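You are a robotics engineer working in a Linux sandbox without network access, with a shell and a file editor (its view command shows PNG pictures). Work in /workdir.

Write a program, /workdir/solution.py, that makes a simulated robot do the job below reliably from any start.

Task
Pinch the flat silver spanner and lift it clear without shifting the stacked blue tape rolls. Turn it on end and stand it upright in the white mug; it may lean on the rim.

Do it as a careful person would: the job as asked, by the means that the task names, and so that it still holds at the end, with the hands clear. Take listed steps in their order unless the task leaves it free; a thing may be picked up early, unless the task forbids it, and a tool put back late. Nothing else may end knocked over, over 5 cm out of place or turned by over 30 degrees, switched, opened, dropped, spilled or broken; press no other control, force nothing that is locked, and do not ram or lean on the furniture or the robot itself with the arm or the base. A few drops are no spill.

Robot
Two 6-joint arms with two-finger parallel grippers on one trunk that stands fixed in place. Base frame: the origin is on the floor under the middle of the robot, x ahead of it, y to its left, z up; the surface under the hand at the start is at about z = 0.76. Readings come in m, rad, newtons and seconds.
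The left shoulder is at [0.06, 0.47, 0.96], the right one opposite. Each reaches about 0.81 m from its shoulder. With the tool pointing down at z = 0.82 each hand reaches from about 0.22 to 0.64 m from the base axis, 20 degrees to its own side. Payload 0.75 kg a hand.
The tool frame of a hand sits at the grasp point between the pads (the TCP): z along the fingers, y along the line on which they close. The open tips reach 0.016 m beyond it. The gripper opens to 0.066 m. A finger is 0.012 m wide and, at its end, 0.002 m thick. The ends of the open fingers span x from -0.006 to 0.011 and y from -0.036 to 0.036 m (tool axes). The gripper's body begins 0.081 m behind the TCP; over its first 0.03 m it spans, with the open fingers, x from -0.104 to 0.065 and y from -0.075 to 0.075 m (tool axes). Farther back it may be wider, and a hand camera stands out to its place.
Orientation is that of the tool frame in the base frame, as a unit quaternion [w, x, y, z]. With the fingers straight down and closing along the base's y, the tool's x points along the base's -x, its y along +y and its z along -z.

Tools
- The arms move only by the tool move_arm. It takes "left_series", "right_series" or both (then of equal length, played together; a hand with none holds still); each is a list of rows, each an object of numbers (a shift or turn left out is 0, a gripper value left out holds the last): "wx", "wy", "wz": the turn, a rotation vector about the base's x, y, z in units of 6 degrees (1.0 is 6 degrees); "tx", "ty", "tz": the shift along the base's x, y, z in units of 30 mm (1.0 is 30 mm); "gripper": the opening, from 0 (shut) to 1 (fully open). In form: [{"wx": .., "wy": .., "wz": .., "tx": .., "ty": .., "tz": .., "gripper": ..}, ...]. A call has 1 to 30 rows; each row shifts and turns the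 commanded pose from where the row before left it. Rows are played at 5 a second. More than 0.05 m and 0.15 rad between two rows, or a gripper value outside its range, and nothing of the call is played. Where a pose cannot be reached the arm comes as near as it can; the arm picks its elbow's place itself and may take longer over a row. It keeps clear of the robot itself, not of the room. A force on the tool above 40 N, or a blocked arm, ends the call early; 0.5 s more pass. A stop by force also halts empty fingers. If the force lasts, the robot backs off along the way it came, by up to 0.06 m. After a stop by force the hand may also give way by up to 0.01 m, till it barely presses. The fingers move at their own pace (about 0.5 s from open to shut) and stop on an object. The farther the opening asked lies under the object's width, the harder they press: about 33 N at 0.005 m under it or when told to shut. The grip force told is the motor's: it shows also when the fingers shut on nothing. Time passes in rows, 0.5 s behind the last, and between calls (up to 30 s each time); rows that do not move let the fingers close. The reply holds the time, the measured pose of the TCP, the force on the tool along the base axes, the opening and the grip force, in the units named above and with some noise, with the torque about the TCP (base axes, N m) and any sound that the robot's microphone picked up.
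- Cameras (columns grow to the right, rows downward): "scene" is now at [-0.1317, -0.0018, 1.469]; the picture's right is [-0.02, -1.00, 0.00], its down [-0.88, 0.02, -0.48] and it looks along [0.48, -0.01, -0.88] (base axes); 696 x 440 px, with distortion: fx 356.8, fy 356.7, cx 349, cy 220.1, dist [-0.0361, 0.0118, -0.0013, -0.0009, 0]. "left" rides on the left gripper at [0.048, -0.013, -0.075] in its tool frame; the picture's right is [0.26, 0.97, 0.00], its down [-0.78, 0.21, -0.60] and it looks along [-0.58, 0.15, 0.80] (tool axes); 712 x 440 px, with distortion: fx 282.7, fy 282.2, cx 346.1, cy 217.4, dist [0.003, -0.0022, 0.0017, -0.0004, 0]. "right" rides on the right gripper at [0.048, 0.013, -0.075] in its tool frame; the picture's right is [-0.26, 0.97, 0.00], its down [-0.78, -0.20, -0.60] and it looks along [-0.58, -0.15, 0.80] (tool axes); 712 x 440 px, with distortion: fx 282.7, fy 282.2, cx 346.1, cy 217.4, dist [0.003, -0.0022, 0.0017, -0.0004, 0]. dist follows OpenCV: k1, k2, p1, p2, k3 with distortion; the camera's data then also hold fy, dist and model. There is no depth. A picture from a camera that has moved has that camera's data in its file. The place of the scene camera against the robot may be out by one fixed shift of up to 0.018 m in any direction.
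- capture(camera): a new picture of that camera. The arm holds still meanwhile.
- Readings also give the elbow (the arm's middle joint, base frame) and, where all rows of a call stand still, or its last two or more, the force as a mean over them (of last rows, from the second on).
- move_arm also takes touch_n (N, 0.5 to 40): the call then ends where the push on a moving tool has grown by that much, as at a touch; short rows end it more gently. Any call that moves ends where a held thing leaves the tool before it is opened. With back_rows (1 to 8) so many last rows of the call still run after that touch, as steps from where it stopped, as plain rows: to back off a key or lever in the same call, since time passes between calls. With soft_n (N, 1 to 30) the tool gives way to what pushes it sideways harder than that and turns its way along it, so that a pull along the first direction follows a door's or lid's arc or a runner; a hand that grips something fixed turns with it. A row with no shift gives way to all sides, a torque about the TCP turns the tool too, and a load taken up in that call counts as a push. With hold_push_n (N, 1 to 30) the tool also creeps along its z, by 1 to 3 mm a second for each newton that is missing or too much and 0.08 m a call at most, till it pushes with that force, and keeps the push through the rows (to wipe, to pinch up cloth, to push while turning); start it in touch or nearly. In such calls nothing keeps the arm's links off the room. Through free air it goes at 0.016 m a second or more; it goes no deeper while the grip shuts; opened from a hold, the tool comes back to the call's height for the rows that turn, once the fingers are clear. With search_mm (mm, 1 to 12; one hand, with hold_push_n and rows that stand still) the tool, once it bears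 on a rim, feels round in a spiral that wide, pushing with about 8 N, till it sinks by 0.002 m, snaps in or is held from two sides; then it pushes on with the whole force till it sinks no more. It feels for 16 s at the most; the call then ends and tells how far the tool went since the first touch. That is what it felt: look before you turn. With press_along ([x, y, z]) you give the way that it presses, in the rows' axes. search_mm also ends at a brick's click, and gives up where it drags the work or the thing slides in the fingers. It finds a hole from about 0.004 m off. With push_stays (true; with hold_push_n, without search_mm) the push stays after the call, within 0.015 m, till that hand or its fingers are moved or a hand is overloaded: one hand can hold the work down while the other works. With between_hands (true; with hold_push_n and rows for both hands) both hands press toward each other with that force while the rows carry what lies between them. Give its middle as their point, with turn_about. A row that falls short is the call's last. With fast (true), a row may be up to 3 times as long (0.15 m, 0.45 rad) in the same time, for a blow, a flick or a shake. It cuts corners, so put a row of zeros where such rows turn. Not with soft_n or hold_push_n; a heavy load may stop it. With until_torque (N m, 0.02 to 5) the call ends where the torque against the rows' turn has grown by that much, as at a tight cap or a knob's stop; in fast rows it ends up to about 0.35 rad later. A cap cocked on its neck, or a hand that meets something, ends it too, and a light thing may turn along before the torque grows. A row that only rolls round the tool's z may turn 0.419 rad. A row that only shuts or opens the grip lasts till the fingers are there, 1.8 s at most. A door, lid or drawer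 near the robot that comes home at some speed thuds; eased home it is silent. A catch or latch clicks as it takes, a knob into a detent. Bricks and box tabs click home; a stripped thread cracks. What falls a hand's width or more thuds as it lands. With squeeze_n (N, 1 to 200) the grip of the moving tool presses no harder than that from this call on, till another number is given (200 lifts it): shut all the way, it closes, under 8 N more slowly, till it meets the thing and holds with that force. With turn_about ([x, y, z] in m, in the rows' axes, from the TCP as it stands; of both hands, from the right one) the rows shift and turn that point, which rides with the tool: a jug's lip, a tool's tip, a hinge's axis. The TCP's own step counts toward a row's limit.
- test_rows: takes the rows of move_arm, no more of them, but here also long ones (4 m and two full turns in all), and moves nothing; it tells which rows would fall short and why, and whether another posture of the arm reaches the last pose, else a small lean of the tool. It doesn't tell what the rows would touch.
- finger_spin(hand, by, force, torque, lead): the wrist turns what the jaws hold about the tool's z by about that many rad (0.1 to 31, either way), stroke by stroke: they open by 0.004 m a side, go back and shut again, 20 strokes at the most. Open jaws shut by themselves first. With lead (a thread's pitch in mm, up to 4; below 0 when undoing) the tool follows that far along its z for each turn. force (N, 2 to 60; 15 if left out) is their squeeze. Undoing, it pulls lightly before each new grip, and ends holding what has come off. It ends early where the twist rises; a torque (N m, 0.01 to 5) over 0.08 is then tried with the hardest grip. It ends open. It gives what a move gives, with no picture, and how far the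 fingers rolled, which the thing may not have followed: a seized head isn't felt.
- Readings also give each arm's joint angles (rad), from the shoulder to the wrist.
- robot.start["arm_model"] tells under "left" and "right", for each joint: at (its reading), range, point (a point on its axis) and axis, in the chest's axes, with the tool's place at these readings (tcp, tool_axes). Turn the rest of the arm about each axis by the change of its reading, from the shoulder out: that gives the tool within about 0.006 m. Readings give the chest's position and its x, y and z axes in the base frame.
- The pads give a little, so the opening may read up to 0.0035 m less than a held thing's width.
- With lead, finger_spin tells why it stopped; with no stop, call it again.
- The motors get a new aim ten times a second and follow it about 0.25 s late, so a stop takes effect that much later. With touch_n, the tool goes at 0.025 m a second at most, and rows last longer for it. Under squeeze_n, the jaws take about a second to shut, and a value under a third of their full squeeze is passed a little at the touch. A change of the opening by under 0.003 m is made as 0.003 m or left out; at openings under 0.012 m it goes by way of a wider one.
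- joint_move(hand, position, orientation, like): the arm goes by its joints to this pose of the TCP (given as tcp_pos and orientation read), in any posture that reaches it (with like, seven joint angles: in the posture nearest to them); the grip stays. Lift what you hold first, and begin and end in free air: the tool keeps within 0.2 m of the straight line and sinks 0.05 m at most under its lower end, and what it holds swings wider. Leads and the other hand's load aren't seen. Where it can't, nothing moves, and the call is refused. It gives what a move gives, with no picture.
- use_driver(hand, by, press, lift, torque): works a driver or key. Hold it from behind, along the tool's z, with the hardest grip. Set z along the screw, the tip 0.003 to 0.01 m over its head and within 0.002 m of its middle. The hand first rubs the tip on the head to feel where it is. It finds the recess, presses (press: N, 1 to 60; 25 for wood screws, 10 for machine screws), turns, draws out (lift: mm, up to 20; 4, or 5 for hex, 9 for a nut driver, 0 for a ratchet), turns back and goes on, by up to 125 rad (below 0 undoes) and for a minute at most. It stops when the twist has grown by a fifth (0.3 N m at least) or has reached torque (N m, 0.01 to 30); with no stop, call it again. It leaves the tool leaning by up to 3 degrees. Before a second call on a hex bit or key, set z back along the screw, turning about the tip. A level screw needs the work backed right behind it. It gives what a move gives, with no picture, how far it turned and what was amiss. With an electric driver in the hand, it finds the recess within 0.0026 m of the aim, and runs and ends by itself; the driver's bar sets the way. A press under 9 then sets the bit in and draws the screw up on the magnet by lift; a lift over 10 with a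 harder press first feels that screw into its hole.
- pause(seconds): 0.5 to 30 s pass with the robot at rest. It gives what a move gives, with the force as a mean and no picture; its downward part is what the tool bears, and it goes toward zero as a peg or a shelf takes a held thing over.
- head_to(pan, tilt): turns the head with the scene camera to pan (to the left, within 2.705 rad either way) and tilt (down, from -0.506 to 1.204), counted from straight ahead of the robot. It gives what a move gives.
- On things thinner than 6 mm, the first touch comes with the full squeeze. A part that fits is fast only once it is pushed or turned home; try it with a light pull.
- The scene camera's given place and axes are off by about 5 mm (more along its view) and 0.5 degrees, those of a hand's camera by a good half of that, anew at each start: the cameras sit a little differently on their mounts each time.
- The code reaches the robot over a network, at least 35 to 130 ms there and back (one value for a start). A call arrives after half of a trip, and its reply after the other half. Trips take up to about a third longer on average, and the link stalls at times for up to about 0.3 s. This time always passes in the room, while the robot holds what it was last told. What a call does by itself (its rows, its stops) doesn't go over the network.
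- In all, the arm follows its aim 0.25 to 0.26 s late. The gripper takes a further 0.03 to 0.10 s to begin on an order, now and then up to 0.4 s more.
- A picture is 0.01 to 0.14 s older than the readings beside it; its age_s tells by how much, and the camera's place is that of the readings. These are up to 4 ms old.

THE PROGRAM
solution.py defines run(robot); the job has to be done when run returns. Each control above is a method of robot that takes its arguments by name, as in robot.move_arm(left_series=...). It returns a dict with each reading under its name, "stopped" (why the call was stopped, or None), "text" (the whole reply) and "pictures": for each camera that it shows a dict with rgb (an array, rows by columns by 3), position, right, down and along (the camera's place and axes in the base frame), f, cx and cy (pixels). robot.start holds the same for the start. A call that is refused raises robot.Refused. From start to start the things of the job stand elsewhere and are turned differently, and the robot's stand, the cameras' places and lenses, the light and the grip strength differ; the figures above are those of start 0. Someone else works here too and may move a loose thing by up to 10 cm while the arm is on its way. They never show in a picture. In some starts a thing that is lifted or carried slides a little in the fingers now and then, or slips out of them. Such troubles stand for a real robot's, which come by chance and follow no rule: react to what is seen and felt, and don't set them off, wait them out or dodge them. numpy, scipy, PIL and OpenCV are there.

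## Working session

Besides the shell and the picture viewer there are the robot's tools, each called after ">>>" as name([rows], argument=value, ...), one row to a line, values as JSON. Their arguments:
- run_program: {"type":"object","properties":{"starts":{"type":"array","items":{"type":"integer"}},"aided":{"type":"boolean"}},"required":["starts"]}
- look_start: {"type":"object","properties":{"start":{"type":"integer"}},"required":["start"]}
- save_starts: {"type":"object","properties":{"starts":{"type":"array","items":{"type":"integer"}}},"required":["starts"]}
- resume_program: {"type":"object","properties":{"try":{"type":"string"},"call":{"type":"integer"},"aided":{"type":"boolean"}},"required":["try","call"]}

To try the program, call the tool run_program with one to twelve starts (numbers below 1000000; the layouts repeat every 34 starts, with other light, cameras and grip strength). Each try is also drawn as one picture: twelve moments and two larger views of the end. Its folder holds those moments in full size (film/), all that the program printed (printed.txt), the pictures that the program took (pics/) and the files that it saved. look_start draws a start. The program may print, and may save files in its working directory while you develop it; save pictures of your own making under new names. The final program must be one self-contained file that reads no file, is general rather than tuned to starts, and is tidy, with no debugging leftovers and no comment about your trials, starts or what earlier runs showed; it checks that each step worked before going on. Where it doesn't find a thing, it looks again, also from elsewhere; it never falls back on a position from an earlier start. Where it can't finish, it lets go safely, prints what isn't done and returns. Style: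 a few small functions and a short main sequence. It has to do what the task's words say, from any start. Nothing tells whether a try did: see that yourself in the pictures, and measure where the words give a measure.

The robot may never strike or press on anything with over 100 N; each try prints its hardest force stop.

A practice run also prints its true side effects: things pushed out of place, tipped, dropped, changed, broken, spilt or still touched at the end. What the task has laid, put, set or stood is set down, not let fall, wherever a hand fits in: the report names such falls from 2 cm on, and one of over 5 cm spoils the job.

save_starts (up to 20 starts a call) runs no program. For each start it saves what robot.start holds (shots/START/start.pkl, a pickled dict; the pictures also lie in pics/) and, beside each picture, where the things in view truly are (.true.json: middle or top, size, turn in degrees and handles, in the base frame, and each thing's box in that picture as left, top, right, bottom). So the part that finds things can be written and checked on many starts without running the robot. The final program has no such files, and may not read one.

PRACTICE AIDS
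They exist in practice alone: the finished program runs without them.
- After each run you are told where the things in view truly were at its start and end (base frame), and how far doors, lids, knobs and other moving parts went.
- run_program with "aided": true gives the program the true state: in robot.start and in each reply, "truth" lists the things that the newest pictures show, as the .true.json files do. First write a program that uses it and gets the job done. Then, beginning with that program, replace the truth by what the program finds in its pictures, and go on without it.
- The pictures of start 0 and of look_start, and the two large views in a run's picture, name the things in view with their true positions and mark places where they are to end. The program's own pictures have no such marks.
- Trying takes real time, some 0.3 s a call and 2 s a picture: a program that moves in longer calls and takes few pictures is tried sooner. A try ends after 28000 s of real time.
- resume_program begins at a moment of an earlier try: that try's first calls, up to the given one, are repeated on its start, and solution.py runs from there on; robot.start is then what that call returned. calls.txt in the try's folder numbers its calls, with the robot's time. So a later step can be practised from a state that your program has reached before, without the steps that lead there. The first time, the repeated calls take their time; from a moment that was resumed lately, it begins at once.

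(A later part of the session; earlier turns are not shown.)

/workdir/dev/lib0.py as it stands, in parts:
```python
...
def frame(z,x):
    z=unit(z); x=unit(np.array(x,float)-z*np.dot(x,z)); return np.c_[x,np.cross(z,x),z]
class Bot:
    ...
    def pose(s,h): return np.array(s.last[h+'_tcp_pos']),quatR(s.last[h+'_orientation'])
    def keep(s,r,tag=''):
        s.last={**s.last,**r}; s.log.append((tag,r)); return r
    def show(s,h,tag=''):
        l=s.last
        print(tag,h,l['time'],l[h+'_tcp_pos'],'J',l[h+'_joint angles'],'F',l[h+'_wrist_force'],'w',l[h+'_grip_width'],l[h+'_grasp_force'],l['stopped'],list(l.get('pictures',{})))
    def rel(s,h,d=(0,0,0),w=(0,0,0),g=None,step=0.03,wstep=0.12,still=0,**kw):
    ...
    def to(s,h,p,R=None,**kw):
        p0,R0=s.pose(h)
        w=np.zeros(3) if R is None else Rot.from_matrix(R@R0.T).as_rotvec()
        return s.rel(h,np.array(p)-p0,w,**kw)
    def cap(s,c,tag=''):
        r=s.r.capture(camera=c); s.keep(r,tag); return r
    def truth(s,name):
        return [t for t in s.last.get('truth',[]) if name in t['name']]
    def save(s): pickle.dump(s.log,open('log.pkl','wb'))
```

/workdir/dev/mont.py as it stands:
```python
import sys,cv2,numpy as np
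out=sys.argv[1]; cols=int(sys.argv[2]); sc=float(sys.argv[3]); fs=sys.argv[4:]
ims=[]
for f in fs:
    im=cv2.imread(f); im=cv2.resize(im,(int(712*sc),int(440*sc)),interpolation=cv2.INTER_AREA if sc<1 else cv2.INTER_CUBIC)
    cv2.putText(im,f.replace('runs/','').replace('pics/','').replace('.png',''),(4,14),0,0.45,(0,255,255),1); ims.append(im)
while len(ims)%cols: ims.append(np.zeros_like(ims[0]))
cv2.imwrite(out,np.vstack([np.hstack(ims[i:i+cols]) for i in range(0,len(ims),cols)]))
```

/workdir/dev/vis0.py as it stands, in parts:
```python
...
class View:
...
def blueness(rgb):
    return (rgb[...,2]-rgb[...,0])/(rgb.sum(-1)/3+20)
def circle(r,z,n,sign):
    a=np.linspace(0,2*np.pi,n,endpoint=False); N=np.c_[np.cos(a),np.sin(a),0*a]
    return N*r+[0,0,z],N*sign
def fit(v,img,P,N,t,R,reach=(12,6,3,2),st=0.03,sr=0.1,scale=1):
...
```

View /workdir/m0.png

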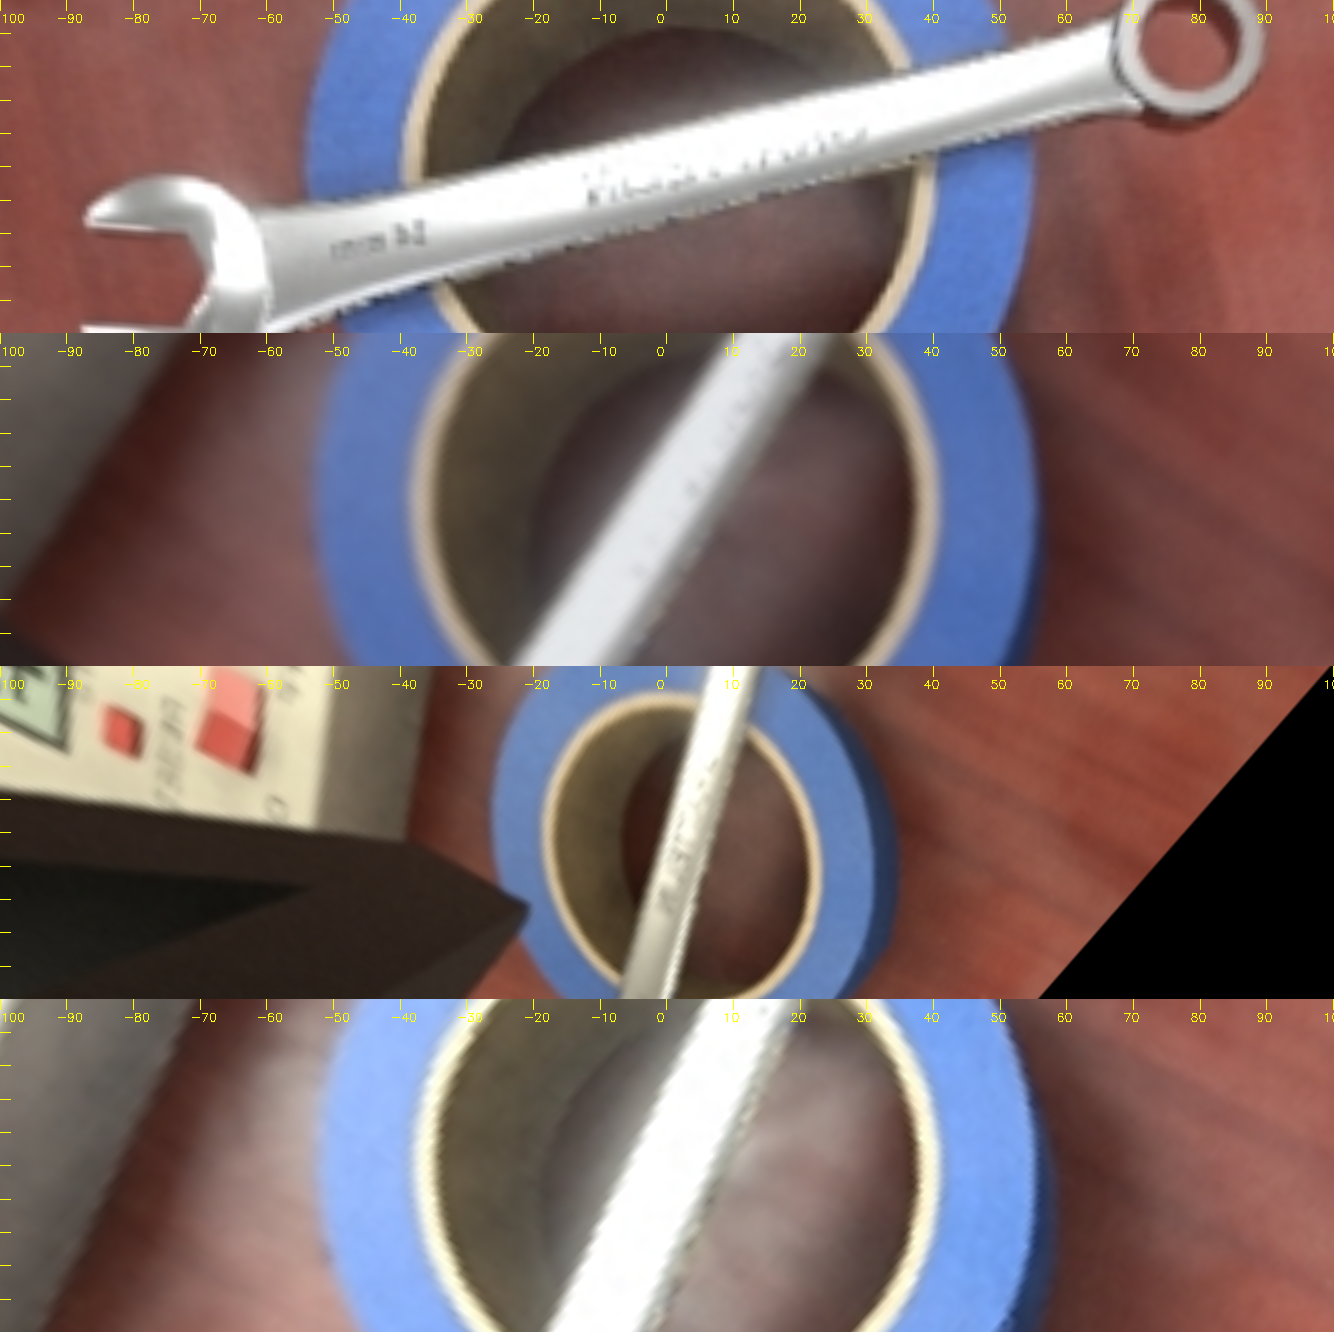

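```bash
cd /workdir; cat dev/lib0.py dev/vis0.py > solution.py; cat >> solution.py <<'E'
def ring(b,h,guess):
    v=View(b.cap(h,'ring')['pictures'][h]); A=circle(0.056,0,90,1);B=circle(0.041,0,90,-1)
    t,R,q,e=fit(v,blueness(v.rgb),np.r_[A[0],B[0]],np.r_[A[1],B[1]],np.array(guess),np.eye(3),reach=(20,10,5,3,2),sr=0.02)
    print('ring',t,np.degrees(Rot.from_matrix(R).as_rotvec()),q,e); return t
def tr(b,tag):
    b.cap('scene',tag); print(tag,[{k:t[k] for k in('centre','yaw','tilt','size','foot_top_z')} for t in b.truth('spanner')+b.truth('mug')])
def run(robot):
    b=Bot(robot)
    r=b.keep(robot.head_to(pan=0.0,tilt=0.85))
    b.cap('scene')
    sp=np.array(b.truth('spanner')[0]['centre']); print(sp)
    R=frame((0,0,-1),(0,-1,0))
    b.to('right',(0.33,-0.25,1.05))
    b.to('left',sp+[0,0,0.08],R,g=0.6); b.show('left','above')
    t=ring(b,'left',sp)
    b.to('left',t+[0,0,0.035],R); t=ring(b,'left',t)
    b.to('left',t+[0,0,0.006],R,step=0.01); b.show('left','low'); t=ring(b,'left',t)
    b.rel('left',g=0,still=3); b.show('left','shut'); b.cap('left','shut'); tr(b,'shut')
    b.rel('left',(0,0,0.12),step=0.02); b.show('left','lift'); b.cap('left','lift'); tr(b,'lift')
    P=np.array([0.38,0.03,0.96])
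    b.rel('left',P-b.pose('left')[0],(0,0,np.pi)); b.show('left','yaw'); tr(b,'yaw')
    s=np.sqrt(.5)
    Rl=frame((0,-s,-s),(0,s,-s)); b.to('left',P,Rl); b.show('left','tilt'); b.cap('left','tilt'); tr(b,'tilt')
    a=np.array([0,-s,s]); n=np.array([0,s,s])
    b.rel('right',P+a*0.17-b.pose('right')[0],(0,0,np.pi/2)); b.show('right')
    Rr=frame(-a,-n); b.to('right',P+a*0.15,Rr); b.show('right','pre'); b.cap('right','pre'); tr(b,'pre')
    b.to('right',P+a*0.12,Rr); b.show('right','pre'); b.cap('right','pre')
    b.rel('right',(0,0,0),a*np.pi/2*-1); b.show('right','side'); b.cap('right','side'); tr(b,'pre')
    b.rel('right',(0,0,0),a*np.pi/2*-1); b.show('right','top'); b.cap('right','top'); tr(b,'pre')
    b.save()
E
```

```text
(no output)
```

>>> run_program(starts=[1], aided=true)

```text
start 1: the program crashed; ended at 11 s after 12 calls; force stops 0; side effects: spare spanner is still touched; picture: runs/004_start1/film.png
truly, at the start (base frame, m): 14 mm spanner middle [0.38, 0.12, 0.812], turned -90.0 degrees; mug top [0.4, -0.1, 0.767], turned -90.0 degrees; mug middle [0.4, -0.118, 0.807], turned -90.0 degrees; masking tape middle [0.38, 0.12, 0.797], turned -90.0 degrees; masking tape middle [0.38, 0.12, 0.772], turned -90.0 degrees; test box switch middle [0.509, 0.1, 0.812], turned to -12.0 degrees (shut -12.0, open 12.0); front test outlet middle [0.517, 0.033, 0.801], slid to -0.0 (shut 0.0, open 0.0); black test button middle [0.54, 0.122, 0.812], slid to -0.0 (shut 0.0, open 0.002); red reset button middle [0.54, 0.083, 0.812], slid to -0.0 (shut 0.0, open 0.002); power strip cord middle [0.568, -0.18, 0.772]; twist tie middle [0.578, -0.187, 0.776]; rear test outlet middle [0.571, 0.033, 0.801], slid to -0.0 (shut 0.0, open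 0.0); cross screwdriver middle [0.5, 0.32, 0.775], turned -96.0 degrees; power strip switch middle [0.584, -0.332, 0.8], turned to -12.0 degrees (shut -12.0, open 12.0); steel washer middle [0.58, 0.22, 0.761], turned -33.0 degrees; number 4 strip outlet middle [0.56, -0.368, 0.789], slid to -0.0 (shut 0.0, open 0.0)
truly, at the end (base frame, m): 14 mm spanner middle [0.385, 0.12, 0.813], turned -86.0 degrees; masking tape middle [0.38, 0.12, 0.797], turned -90.0 degrees; masking tape middle [0.38, 0.12, 0.772], turned -90.0 degrees; test box switch middle [0.509, 0.1, 0.812], turned to -12.0 degrees (shut -12.0, open 12.0); front test outlet middle [0.517, 0.033, 0.801], slid to -0.0 (shut 0.0, open 0.0); rear test outlet middle [0.571, 0.033, 0.801], slid to -0.0 (shut 0.0, open 0.0); mug middle [0.4, -0.118, 0.807], turned -90.0 degrees; cross screwdriver middle [0.5, 0.32, 0.775], turned -96.0 degrees; power strip cord middle [0.568, -0.18, 0.772]; power strip switch middle [0.584, -0.332, 0.8], turned to -12.0 degrees (shut -12.0, open 12.0); number 4 strip outlet middle [0.56, -0.368, 0.789], slid to -0.0 (shut 0.0, open 0.0); twist tie middle [0.578, -0.187, 0.776]; marker pen middle [0.58, 0.45, 0.769], turned -10.0 degrees; number 5 strip outlet middle [0.571, -0.439, 0.789], slid to -0.0 (shut 0.0, open 0.0); power strip plug middle [0.614, -0.29, 0.776], turned 104.0 degrees; number 1 strip outlet middle [0.618, -0.36, 0.789], slid to -0.0 (shut 0.0, open 0.0)
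truly, parts that move: test box switch turns from -12 (shut) to 12 (open) degrees: -12 at the start, -12 to -12 on the way, -12 at the end; front test outlet slides from 0 (shut) to 0 (open) mm: -0 at the start, -0 to -0 on the way, -0 at the end; black test button slides from 0 (shut) to 2 (open) mm: -0 at the start, -0 to -0 on the way, -0 at the end; red reset button slides from 0 (shut) to 2 (open) mm: -0 at the start, -0 to -0 on the way, -0 at the end; rear test outlet slides from 0 (shut) to 0 (open) mm: -0 at the start, -0 to -0 on the way, -0 at the end; power strip switch turns from -12 (shut) to 12 (open) degrees: -12 at the start, -12 to -12 on the way, -12 at the end; number 4 strip outlet slides from 0 (shut) to 0 (open) mm: -0 at the start, -0 to -0 on the way, -0 at the end; number 5 strip outlet slides from 0 (shut) to 0 (open) mm: -0 at the start, -0 to -0 on the way, -0 at the end
[0.38  0.12  0.812]
above left 6.4 [0.3787, 0.1199, 0.8991] J [0.841, 0.478, 0.0, 1.435, -0.023, 1.232, 2.414] F [1.7, -2.8, 6.3] w 0.04 0.0 None []
ring [0.3862 0.122  0.8044] [ 0.619  -3.1004  0.7869] 0.7944444444444444 0.15970958818976969
ring [0.3823 0.1214 0.8033] [ 0.9337 -2.7156  0.1863] 0.6444444444444445 0.2070204890385439
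low left 9.1 [0.3834, 0.1231, 0.8099] J [0.82, 0.613, 0.0, 1.529, 0.0, 0.998, 2.395] F [3.2, -2.1, 5.0] w 0.04 0.1 None []
ring [0.3803 0.1205 0.8035] [ 1.0309 -2.7631 -0.1276] 0.5666666666666667 0.17292177169336698
shut left 10.8 [0.3829, 0.123, 0.8088] J [0.822, 0.614, 0.0, 1.529, 0.0, 0.998, 2.396] F [-3.9, 4.9, 4.5] w 0.0105 33.5 None []
Traceback (most recent call last):
  File "solution.py", line 93, in run
    b.rel('left',g=0,still=3); b.show('left','shut'); b.cap('left','shut'); tr(b,'shut')
                                                                            ~~^^^^^^^^^^
  File "solution.py", line 81, in tr
    b.cap('scene',tag); print(tag,[{k:t[k] for k in('centre','yaw','tilt','size','foot_top_z')} for t in b.truth('spanner')+b.truth('mug')])
                                      ~^^^
KeyError: 'centre'
```

```bash
cd /workdir; sed -i "s/if name in t\['name'\]\]/if name in t['name'] and 'size' in t]/" dev/lib0.py solution.py; grep -n "def truth" -A1 solution.py
```

```text
35:    def truth(s,name):
36-        return [t for t in s.last.get('truth',[]) if name in t['name'] and 'size' in t]
```

>>> run_program(starts=[1], aided=true)

```text
start 1: the program crashed; ended at 11 s after 12 calls; force stops 0; side effects: spare spanner is still touched; picture: runs/005_start1/film.png
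truly, at the start (base frame, m): 14 mm spanner middle [0.38, 0.12, 0.812], turned -90.0 degrees; mug top [0.4, -0.1, 0.767], turned -90.0 degrees; mug middle [0.4, -0.118, 0.807], turned -90.0 degrees; masking tape middle [0.38, 0.12, 0.797], turned -90.0 degrees; masking tape middle [0.38, 0.12, 0.772], turned -90.0 degrees; test box switch middle [0.509, 0.1, 0.812], turned to -12.0 degrees (shut -12.0, open 12.0); front test outlet middle [0.517, 0.033, 0.801], slid to -0.0 (shut 0.0, open 0.0); black test button middle [0.54, 0.122, 0.812], slid to -0.0 (shut 0.0, open 0.002); red reset button middle [0.54, 0.083, 0.812], slid to -0.0 (shut 0.0, open 0.002); power strip cord middle [0.568, -0.18, 0.772]; twist tie middle [0.578, -0.187, 0.776]; rear test outlet middle [0.571, 0.033, 0.801], slid to -0.0 (shut 0.0, open 0.0); cross screwdriver middle [0.5, 0.32, 0.775], turned -96.0 degrees; power strip switch middle [0.584, -0.332, 0.8], turned to -12.0 degrees (shut -12.0, open 12.0); steel washer middle [0.58, 0.22, 0.761], turned -33.0 degrees; number 4 strip outlet middle [0.56, -0.368, 0.789], slid to -0.0 (shut 0.0, open 0.0)
truly, at the end (base frame, m): 14 mm spanner middle [0.385, 0.12, 0.812], turned -86.0 degrees; masking tape middle [0.38, 0.12, 0.797], turned -90.0 degrees; masking tape middle [0.38, 0.12, 0.772], turned -90.0 degrees; test box switch middle [0.509, 0.1, 0.812], turned to -12.0 degrees (shut -12.0, open 12.0); front test outlet middle [0.517, 0.033, 0.801], slid to -0.0 (shut 0.0, open 0.0); rear test outlet middle [0.571, 0.033, 0.801], slid to -0.0 (shut 0.0, open 0.0); mug middle [0.4, -0.118, 0.807], turned -90.0 degrees; cross screwdriver middle [0.5, 0.32, 0.775], turned -96.0 degrees; power strip cord middle [0.568, -0.18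, 0.772]; power strip switch middle [0.584, -0.332, 0.8], turned to -12.0 degrees (shut -12.0, open 12.0); number 4 strip outlet middle [0.56, -0.368, 0.789], slid to -0.0 (shut 0.0, open 0.0); twist tie middle [0.578, -0.187, 0.776]; marker pen middle [0.58, 0.45, 0.769], turned -10.0 degrees; number 5 strip outlet middle [0.571, -0.439, 0.789], slid to -0.0 (shut 0.0, open 0.0); power strip plug middle [0.614, -0.29, 0.776], turned 104.0 degrees; number 1 strip outlet middle [0.618, -0.36, 0.789], slid to -0.0 (shut 0.0, open 0.0)
truly, parts that move: test box switch turns from -12 (shut) to 12 (open) degrees: -12 at the start, -12 to -12 on the way, -12 at the end; front test outlet slides from 0 (shut) to 0 (open) mm: -0 at the start, -0 to -0 on the way, -0 at the end; black test button slides from 0 (shut) to 2 (open) mm: -0 at the start, -0 to -0 on the way, -0 at the end; red reset button slides from 0 (shut) to 2 (open) mm: -0 at the start, -0 to -0 on the way, -0 at the end; rear test outlet slides from 0 (shut) to 0 (open) mm: -0 at the start, -0 to -0 on the way, -0 at the end; power strip switch turns from -12 (shut) to 12 (open) degrees: -12 at the start, -12 to -12 on the way, -12 at the end; number 4 strip outlet slides from 0 (shut) to 0 (open) mm: -0 at the start, -0 to -0 on the way, -0 at the end; number 5 strip outlet slides from 0 (shut) to 0 (open) mm: -0 at the start, -0 to -0 on the way, -0 at the end
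[0.38  0.12  0.812]
above left 6.4 [0.3785, 0.1207, 0.8982] J [0.841, 0.482, 0.0, 1.429, -0.021, 1.239, 2.409] F [-0.5, -0.5, 5.4] w 0.04 0.0 None []
ring [0.3861 0.1221 0.8045] [ 0.6788 -3.1274  1.3604] 0.7888888888888889 0.127366705587864
ring [0.3826 0.1214 0.8033] [ 0.9624 -2.6682  0.0057] 0.6444444444444445 0.2401985250716585
low left 8.9 [0.3833, 0.1228, 0.8088] J [0.819, 0.616, 0.0, 1.525, 0.007, 1.0, 2.395] F [2.8, -2.4, 5.0] w 0.04 0.1 None []
ring [0.3803 0.1207 0.8031] [ 1.0149 -2.6165 -0.3022] 0.5611111111111111 0.22918540371386634
shut left 10.6 [0.383, 0.1228, 0.8075] J [0.819, 0.618, 0.0, 1.525, 0.007, 1.0, 2.389] F [-5.5, 6.1, 4.6] w 0.0105 33.8 None []
Traceback (most recent call last):
  File "solution.py", line 93, in run
    b.rel('left',g=0,still=3); b.show('left','shut'); b.cap('left','shut'); tr(b,'shut')
                                                                            ~~^^^^^^^^^^
  File "solution.py", line 81, in tr
    b.cap('scene',tag); print(tag,[{k:t[k] for k in('centre','yaw','tilt','size','foot_top_z')} for t in b.truth('spanner')+b.truth('mug')])
                                      ~^^^
KeyError: 'centre'
```

```bash
cd /workdir; sed -i "s/and 'size' in t\]/and 'centre' in t]/; s/{k:t\[k\] for k in('centre','yaw','tilt','size','foot_top_z')}/[t.get(k) for k in('centre','yaw','tilt','size','foot_top_z','handles')]/" dev/lib0.py solution.py; grep -h -o '{"name": "mug", "top[^}]*}' shots/1/pics/*.true.json
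```

```text
{"name": "mug", "top": [0.4, -0.1, 0.767], "size": [0.051, 0.051], "yaw": -90.0}
{"name": "mug", "top": [0.4, -0.1, 0.767], "size": [0.051, 0.051], "yaw": -90.0}
{"name": "mug", "top": [0.4, -0.1, 0.767], "size": [0.051, 0.051], "yaw": -90.0}
```

>>> run_program(starts=[1], aided=true)

```text
start 1: the program ran to its end; ended at 29 s after 32 calls; force stops 0; side effects: spare spanner is still touched; picture: runs/006_start1/film.png
truly, at the start (base frame, m): 14 mm spanner middle [0.38, 0.12, 0.812], turned -90.0 degrees; mug top [0.4, -0.1, 0.767], turned -90.0 degrees; mug middle [0.4, -0.118, 0.807], turned -90.0 degrees; masking tape middle [0.38, 0.12, 0.797], turned -90.0 degrees; masking tape middle [0.38, 0.12, 0.772], turned -90.0 degrees; test box switch middle [0.509, 0.1, 0.812], turned to -12.0 degrees (shut -12.0, open 12.0); front test outlet middle [0.517, 0.033, 0.801], slid to -0.0 (shut 0.0, open 0.0); black test button middle [0.54, 0.122, 0.812], slid to -0.0 (shut 0.0, open 0.002); red reset button middle [0.54, 0.083, 0.812], slid to -0.0 (shut 0.0, open 0.002); power strip cord middle [0.568, -0.18, 0.772]; twist tie middle [0.578, -0.187, 0.776]; rear test outlet middle [0.571, 0.033, 0.801], slid to -0.0 (shut 0.0, open 0.0); cross screwdriver middle [0.5, 0.32, 0.775], turned -96.0 degrees; power strip switch middle [0.584, -0.332, 0.8], turned to -12.0 degrees (shut -12.0, open 12.0); steel washer middle [0.58, 0.22, 0.761], turned -33.0 degrees; number 4 strip outlet middle [0.56, -0.368, 0.789], slid to -0.0 (shut 0.0, open 0.0)
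truly, at the end (base frame, m): 14 mm spanner middle [0.388, 0.103, 0.94], turned -50.0 degrees; mug top [0.4, -0.1, 0.767], turned -90.0 degrees; masking tape middle [0.38, 0.12, 0.797], turned -90.0 degrees; masking tape middle [0.38, 0.12, 0.772], turned -90.0 degrees; test box switch middle [0.509, 0.1, 0.812], turned to -12.0 degrees (shut -12.0, open 12.0); black test button middle [0.54, 0.122, 0.812], slid to -0.0 (shut 0.0, open 0.002); red reset button middle [0.54, 0.083, 0.812], slid to -0.0 (shut 0.0, open 0.002); front test outlet middle [0.517, 0.033, 0.801], slid to -0.0 (shut 0.0, open 0.0); rear test outlet middle [0.571, 0.033, 0.801], slid to -0.0 (shut 0.0, open 0.0); mug middle [0.4, -0.118, 0.807], turned -90.0 degrees; steel washer middle [0.58, 0.22, 0.761], turned -33.0 degrees; cross screwdriver middle [0.5, 0.32, 0.775], turned -96.0 degrees; power strip cord middle [0.568, -0.18, 0.772]; power strip switch middle [0.584, -0.332, 0.8], turned to -12.0 degrees (shut -12.0, open 12.0); marker pen middle [0.58, 0.45, 0.769], turned -10.0 degrees; power strip plug middle [0.614, -0.29, 0.776], turned 104.0 degrees
truly, parts that move: test box switch turns from -12 (shut) to 12 (open) degrees: -12 at the start, -12 to -12 on the way, -12 at the end; front test outlet slides from 0 (shut) to 0 (open) mm: -0 at the start, -0 to -0 on the way, -0 at the end; black test button slides from 0 (shut) to 2 (open) mm: -0 at the start, -0 to -0 on the way, -0 at the end; red reset button slides from 0 (shut) to 2 (open) mm: -0 at the start, -0 to -0 on the way, -0 at the end; rear test outlet slides from 0 (shut) to 0 (open) mm: -0 at the start, -0 to -0 on the way, -0 at the end; power strip switch turns from -12 (shut) to 12 (open) degrees: -12 at the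 start, -12 to -12 on the way, -12 at the end; number 4 strip outlet slides from 0 (shut) to 0 (open) mm: -0 at the start, -0 to -0 on the way, -0 at the end; number 5 strip outlet slides from 0 (shut) to 0 (open) mm: -0 at the start, -0 to -0 on the way, -0 at the end
527, 0.007, 1.0, 2.393] F [-3.2, 4.1, 4.2] w 0.0105 33.5 None []
shut [[[0.384, 0.12, 0.812], -85.0, 2, [0.184, 0.032, 0.01], [0.807, 0.818], [[0.384, 0.119, 0.812]]], [[0.4, -0.118, 0.807], -90.0, 0, [0.116, 0.078, 0.095], [0.76, 0.855], [[0.4, -0.172, 0.815]]]]
lift left 12.5 [0.3789, 0.1261, 0.905] J [0.82, 0.489, 0.0, 1.395, 0.005, 1.307, 2.395] F [0.6, 0.4, -10.2] w 0.0105 33.1 None []
lift [[[0.38, 0.123, 0.91], -86.0, 1, [0.184, 0.032, 0.01], [0.903, 0.917], [[0.379, 0.122, 0.91]]], [[0.4, -0.118, 0.807], -90.0, 0, [0.116, 0.078, 0.095], [0.76, 0.855], [[0.4, -0.172, 0.815]]]]
yaw left 14.4 [0.3815, 0.1057, 0.9352] J [0.846, 0.494, 0.0, 1.283, 0.003, 1.377, 3.053] F [-12.7, 14.5, -3.1] w 0.0105 32.6 None []
yaw [[[0.386, 0.105, 0.94], -50.0, 3, [0.184, 0.032, 0.01], [0.931, 0.948], [[0.386, 0.104, 0.94]]], [[0.4, -0.118, 0.807], -90.0, 0, [0.116, 0.078, 0.095], [0.76, 0.855], [[0.4, -0.172, 0.815]]]]
tilt left 15.2 [0.3818, 0.1051, 0.9355] J [0.846, 0.496, 0.0, 1.279, 0.007, 1.377, 3.056] F [-13.2, 14.5, -4.4] w 0.0105 32.5 None []
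tilt [[[0.386, 0.104, 0.94], -50.0, 2, [0.184, 0.032, 0.01], [0.932, 0.948], [[0.386, 0.103, 0.94]]], [[0.4, -0.118, 0.807], -90.0, 0, [0.116, 0.078, 0.095], [0.76, 0.855], [[0.4, -0.172, 0.815]]]]
 right 18.8 [0.3803, -0.0942, 1.0857] J [0.862, 0.607, 0.0, 0.576, 0.007, 1.979, -0.698] F [-10.8, -14.4, -8.4] w 0.066 0.1 None []
pre right 20.7 [0.3813, -0.0727, 1.0521] J [0.675, 0.201, 0.0, 1.522, 0.7, 1.014, -1.154] F [15.3, 12.0, 3.1] w 0.066 0.1 None []
pre [[[0.387, 0.103, 0.94], -50.0, 2, [0.184, 0.032, 0.01], [0.932, 0.948], [[0.387, 0.102, 0.94]]], [[0.4, -0.118, 0.807], -90.0, 0, [0.116, 0.078, 0.095], [0.76, 0.855], [[0.4, -0.172, 0.815]]]]
pre right 21.6 [0.3791, -0.0585, 1.0566] J [0.703, 0.199, 0.0, 1.527, 0.721, 0.953, -1.159] F [2.6, 2.1, 3.6] w 0.066 0.1 None []
side right 25.1 [0.3783, -0.0592, 1.0579] J [0.723, 0.201, 0.0, 1.496, 0.632, 0.976, 0.49] F [-11.6, -12.1, -5.6] w 0.066 0.1 None []
pre [[[0.387, 0.103, 0.94], -50.0, 2, [0.184, 0.032, 0.01], [0.932, 0.948], [[0.387, 0.102, 0.94]]], [[0.4, -0.118, 0.807], -90.0, 0, [0.116, 0.078, 0.095], [0.76, 0.855], [[0.4, -0.172, 0.815]]]]
top right 28.5 [0.3771, -0.058, 1.0585] J [0.71, 0.236, 0.0, 1.442, 0.651, 1.058, 2.046] F [-7.9, -5.2, -1.3] w 0.066 0.1 None []
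pre [[[0.388, 0.103, 0.94], -50.0, 2, [0.184, 0.032, 0.01], [0.932, 0.948], [[0.387, 0.102, 0.94]]], [[0.4, -0.118, 0.807], -90.0, 0, [0.116, 0.078, 0.095], [0.76, 0.855], [[0.4, -0.172, 0.815]]]]
```

```bash
cd /workdir; cat >> dev/lib0.py <<'E'
DOWN=np.array([0,0,-1.0])
SH={'left':np.array([.06,.47,.96]),'right':np.array([.06,-.47,.96])}
def rotm(w): return Rot.from_rotvec(w).as_matrix()
def split(h,p,R):
    ax=np.cross(DOWN,R[:,2]); s=np.linalg.norm(ax); tilt=ax*np.arctan2(s,-R[2,2])/max(s,1e-9)
    x=rotm(-tilt)@R[:,0]; d=p-0.2*R[:,2]-SH[h]; nat=np.arctan2(d[1],d[0])+np.pi
    return np.r_[p,tilt,nat+(np.arctan2(x[1],x[0])-nat+np.pi)%(2*np.pi)-np.pi]
def join(v): return v[:3],rotm(v[3:6])@frame(DOWN,[np.cos(v[6]),np.sin(v[6]),0])
def goto(s,h,p,R=None,tol=0.003,step=0.03,g=None,tries=5,**kw):
    p=np.array(p,float)
    if R is None: R=s.pose(h)[1]
    for it in range(tries):
        a=split(h,*s.pose(h)); b=split(h,p,R); d=b-a
        dist=np.linalg.norm(d[:3]); ang=np.linalg.norm(d[3:6])+abs(d[6])
        if it and dist<tol and ang<tol*8: break
        n=int(np.ceil(max(dist/step,ang/0.12)))
        W=[join(a+d*k/n) for k in range(n+1)]
        rows=[dict(zip(['tx','ty','tz','wx','wy','wz'],map(float,np.r_[(q[0]-o[0])/.03,Rot.from_matrix(q[1]@o[1].T).as_rotvec()/np.radians(6)]))) for o,q in zip(W,W[1:])]
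        if g is not None: rows[0]['gripper']=g
        for i in range(0,n,30):
            r=s.keep(s.r.move_arm(**{h+'_series':rows[i:i+30]},**kw))
            extra=[l for l in r['text'].split('\n') if not l.startswith(('time','left','right','chest','head'))]
            if extra: print('  TXT',extra)
            if r['stopped']: print('STOP',r['stopped']); return r
    print('  goto',h,'it',it,'err',(s.pose(h)[0]-p)*1000,np.degrees(Rot.from_matrix(s.pose(h)[1]@R.T).as_rotvec()).round(1))
    return r
Bot.go=goto
E
cat > dev/e2.py <<'E'
def ring(b,h,guess):
    v=View(b.cap(h,'ring')['pictures'][h]); A=circle(0.056,0,90,1);B=circle(0.041,0,90,-1)
    t,R,q,e=fit(v,blueness(v.rgb),np.r_[A[0],B[0]],np.r_[A[1],B[1]],np.array(guess),np.eye(3),reach=(20,10,5,3,2),sr=0.02)
    print('ring',t,np.degrees(Rot.from_matrix(R).as_rotvec()),q,e); return t
def tr(b,tag):
    b.cap('scene',tag); print(tag,[[t.get(k) for k in('centre','yaw','tilt','size','foot_top_z','handles')] for t in b.truth('spanner')],[t['centre'] for t in b.truth('mug')])
def run(robot):
    b=Bot(robot)
    r=b.keep(robot.head_to(pan=0.0,tilt=0.85))
    b.cap('scene')
    sp=np.array(b.truth('spanner')[0]['centre']); print(sp)
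    R=frame((0,0,-1),(0,-1,0))
    b.go('right',(0.33,-0.25,1.05),tol=.02)
    b.go('left',sp+[0,0,0.08],R,g=0.6,tol=.01); b.show('left','above')
    t=ring(b,'left',sp)
    b.go('left',t+[0,0,0.035],R); t=ring(b,'left',t)
    b.go('left',t+[0,0,0.006],R,step=0.01,tol=.002); b.show('left','low'); t=ring(b,'left',t)
    b.rel('left',g=0,still=3); b.show('left','shut'); b.cap('left','shut'); tr(b,'shut')
    b.go('left',t+(0,0,0.12),R,step=0.02,tol=.01); b.show('left','lift'); b.cap('left','lift'); tr(b,'lift')
    P=np.array([0.38,0.03,0.96])
    s=np.sqrt(.5)
    Rl=frame((0,-s,-s),(0,s,-s)); b.go('left',P,Rl); b.show('left','tilt'); b.cap('left','tilt'); tr(b,'tilt')
    a=np.array([0,-s,s]); n=np.array([0,s,s])
    Rr=frame(-a,-n); b.go('right',P+a*0.16,Rr); b.show('right','pre'); b.cap('right','pre'); tr(b,'pre')
    b.go('right',P+a*0.125,Rr); b.show('right','pre'); b.cap('right','pre')
    b.go('right',P+a*0.125,rotm(-a*np.pi/2)@Rr); b.show('right','side'); b.cap('right','side'); tr(b,'pre')
    b.go('right',P+a*0.125,rotm(-a*np.pi)@Rr); b.show('right','top'); b.cap('right','top'); tr(b,'pre')
    b.save()
E
cat dev/lib0.py dev/vis0.py dev/e2.py > solution.py
```

```text
(no output)
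```

>>> run_program(starts=[1], aided=true)

```text
start 1: the program ran to its end; ended at 40 s after 38 calls; force stops 0; side effects: spare spanner is still touched; picture: runs/007_start1/film.png
truly, at the start (base frame, m): 14 mm spanner middle [0.38, 0.12, 0.812], turned -90.0 degrees; mug top [0.4, -0.1, 0.767], turned -90.0 degrees; mug middle [0.4, -0.118, 0.807], turned -90.0 degrees; masking tape middle [0.38, 0.12, 0.797], turned -90.0 degrees; masking tape middle [0.38, 0.12, 0.772], turned -90.0 degrees; test box switch middle [0.509, 0.1, 0.812], turned to -12.0 degrees (shut -12.0, open 12.0); front test outlet middle [0.517, 0.033, 0.801], slid to -0.0 (shut 0.0, open 0.0); black test button middle [0.54, 0.122, 0.812], slid to -0.0 (shut 0.0, open 0.002); red reset button middle [0.54, 0.083, 0.812], slid to -0.0 (shut 0.0, open 0.002); power strip cord middle [0.568, -0.18, 0.772]; twist tie middle [0.578, -0.187, 0.776]; rear test outlet middle [0.571, 0.033, 0.801], slid to -0.0 (shut 0.0, open 0.0); cross screwdriver middle [0.5, 0.32, 0.775], turned -96.0 degrees; power strip switch middle [0.584, -0.332, 0.8], turned to -12.0 degrees (shut -12.0, open 12.0); steel washer middle [0.58, 0.22, 0.761], turned -33.0 degrees; number 4 strip outlet middle [0.56, -0.368, 0.789], slid to -0.0 (shut 0.0, open 0.0)
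truly, at the end (base frame, m): 14 mm spanner middle [0.383, 0.039, 0.966], turned 95.0 degrees; mug top [0.4, -0.1, 0.767], turned -90.0 degrees; masking tape middle [0.38, 0.12, 0.797], turned -89.0 degrees; test box switch middle [0.509, 0.1, 0.812], turned to -12.0 degrees (shut -12.0, open 12.0); front test outlet middle [0.517, 0.033, 0.801], slid to -0.0 (shut 0.0, open 0.0); masking tape middle [0.38, 0.12, 0.772], turned -90.0 degrees; mug middle [0.4, -0.118, 0.807], turned -90.0 degrees; red reset button middle [0.54, 0.083, 0.812], slid to -0.0 (shut 0.0, open 0.002); black test button middle [0.54, 0.122, 0.812], slid to -0.0 (shut 0.0, open 0.002); rear test outlet middle [0.571, 0.033, 0.801], slid to -0.0 (shut 0.0, open 0.0); steel washer middle [0.58, 0.22, 0.761], turned -33.0 degrees; power strip cord middle [0.568, -0.18, 0.772]; twist tie middle [0.578, -0.187, 0.776]; cross screwdriver middle [0.5, 0.32, 0.775], turned -96.0 degrees; steel nut middle [0.625, 0.25, 0.764], turned -33.0 degrees; steel nut middle [0.6, 0.29, 0.764], turned -59.0 degrees
truly, parts that move: test box switch turns from -12 (shut) to 12 (open) degrees: -12 at the start, -12 to -12 on the way, -12 at the end; front test outlet slides from 0 (shut) to 0 (open) mm: -0 at the start, -0 to -0 on the way, -0 at the end; black test button slides from 0 (shut) to 2 (open) mm: -0 at the start, -0 to -0 on the way, -0 at the end; red reset button slides from 0 (shut) to 2 (open) mm: -0 at the start, -0 to -0 on the way, -0 at the end; rear test outlet slides from 0 (shut) to 0 (open) mm: -0 at the start, -0 to -0 on the way, -0 at the end; power strip switch turns from -12 (shut) to 12 (open) degrees: -12 at the start, -12 to -12 on the way, -12 at the end; number 4 strip outlet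 slides from 0 (shut) to 0 (open) mm: -0 at the start, -0 to -0 on the way, -0 at the end; number 5 strip outlet slides from 0 (shut) to 0 (open) mm: -0 at the start, -0 to -0 on the way, -0 at the end
88888889 0.1591810485317371
  goto left it 1 err [ 1.2648 -0.4742  1.5428] [ 0.1 -0.2  0.5]
ring [0.3826 0.1214 0.8032] [ 0.9115 -2.6761  0.1964] 0.6444444444444445 0.2147203595048939
  goto left it 1 err [ 1.0356  1.1927 -0.0373] [-0.4 -0.2  0.2]
low left 8.9 [0.3836, 0.1226, 0.8092] J [0.82, 0.613, 0.0, 1.531, 0.002, 0.99, 2.391] F [3.2, -2.2, 5.0] w 0.04 0.1 None []
ring [0.3803 0.1206 0.8034] [ 0.9443 -2.6623 -0.1778] 0.5777777777777777 0.225135242361311
shut left 10.6 [0.3832, 0.1222, 0.8085] J [0.82, 0.613, 0.0, 1.532, 0.002, 0.99, 2.391] F [0.0, 1.5, 5.8] w 0.0105 33.5 None []
shut [[[0.385, 0.12, 0.812], -87.0, 2, [0.184, 0.032, 0.01], [0.807, 0.818], [[0.384, 0.119, 0.812]]]] [[0.4, -0.118, 0.807]]
  goto left it 2 err [ 0.1342 -1.1809  0.4734] [0.2 0.  0. ]
lift left 13.5 [0.3804, 0.1194, 0.9239] J [0.831, 0.457, 0.0, 1.379, -0.002, 1.306, 2.402] F [5.1, -5.2, -6.4] w 0.0105 33.0 None []
lift [[[0.381, 0.116, 0.929], -88.0, 2, [0.184, 0.032, 0.01], [0.924, 0.935], [[0.381, 0.116, 0.929]]]] [[0.4, -0.118, 0.807]]
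  goto left it 2 err [ 1.1  0.3 -1.2] [ 0.5 -0.4 -0.5]
tilt left 22.4 [0.3811, 0.0303, 0.9588] J [0.75, 0.368, 0.0, 1.606, 0.829, 0.771, -1.33] F [14.9, -12.6, -2.5] w 0.0105 32.6 None []
tilt [[[0.385, 0.039, 0.963], 95.0, 51, [0.184, 0.032, 0.01], [0.887, 1.038], [[0.385, 0.04, 0.962]]]] [[0.4, -0.118, 0.807]]
  goto right it 3 err [0.7    0.4371 0.0629] [ 0.1 -0.1 -0.1]
pre right 28.6 [0.3807, -0.0827, 1.0732] J [0.654, 0.157, 0.0, 1.524, 0.707, 1.038, -1.154] F [3.8, 1.9, 5.2] w 0.066 0.0 None []
pre [[[0.384, 0.039, 0.964], 95.0, 51, [0.184, 0.032, 0.01], [0.888, 1.039], [[0.384, 0.04, 0.963]]]] [[0.4, -0.118, 0.807]]
  goto right it 3 err [ 0.6     1.2883 -0.2883] [-0.1  0.   0. ]
pre right 31.2 [0.3806, -0.0571, 1.0481] J [0.703, 0.223, 0.0, 1.515, 0.712, 0.965, -1.152] F [-8.0, -8.7, -3.3] w 0.066 0.1 None []
  goto right it 2 err [0.3    2.8883 0.6117] [-0.1 -0.2 -0.1]
side right 35.4 [0.3803, -0.0555, 1.049] J [0.709, 0.223, 0.0, 1.51, 0.707, 0.963, 0.426] F [6.3, 5.7, 5.8] w 0.066 0.1 None []
pre [[[0.383, 0.039, 0.965], 95.0, 51, [0.184, 0.032, 0.01], [0.889, 1.041], [[0.384, 0.04, 0.964]]]] [[0.4, -0.118, 0.807]]
  goto right it 2 err [ 0.6     1.7883 -0.8883] [-0.2  0.1 -0.4]
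top right 39.6 [0.3806, -0.0566, 1.0475] J [0.705, 0.223, 0.0, 1.515, 0.709, 0.962, 1.998] F [9.6, 7.8, 4.3] w 0.066 0.0 None []
pre [[[0.383, 0.039, 0.966], 95.0, 51, [0.184, 0.032, 0.01], [0.89, 1.041], [[0.384, 0.04, 0.965]]]] [[0.4, -0.118, 0.807]]
```

```bash
cd /workdir; P=runs/007_start1/pics; ls $P/*.png | xargs -n1 basename | tr '\n' ' '; python3 dev/mont.py m0.png 2 1 $(ls $P/*left.png | tail -3) $(ls $P/*right.png | tail -4) $(ls $P/*scene.png | tail -3 | head -1)
```

```text
000_left.png 000_right.png 000_scene.png 002_scene.png 006_left.png 008_left.png 010_left.png 012_left.png 013_scene.png 016_left.png 017_scene.png 022_left.png 023_scene.png 028_right.png 029_scene.png 033_right.png 037_right.png 038_scene.png 041_right.png 042_scene.png 
```

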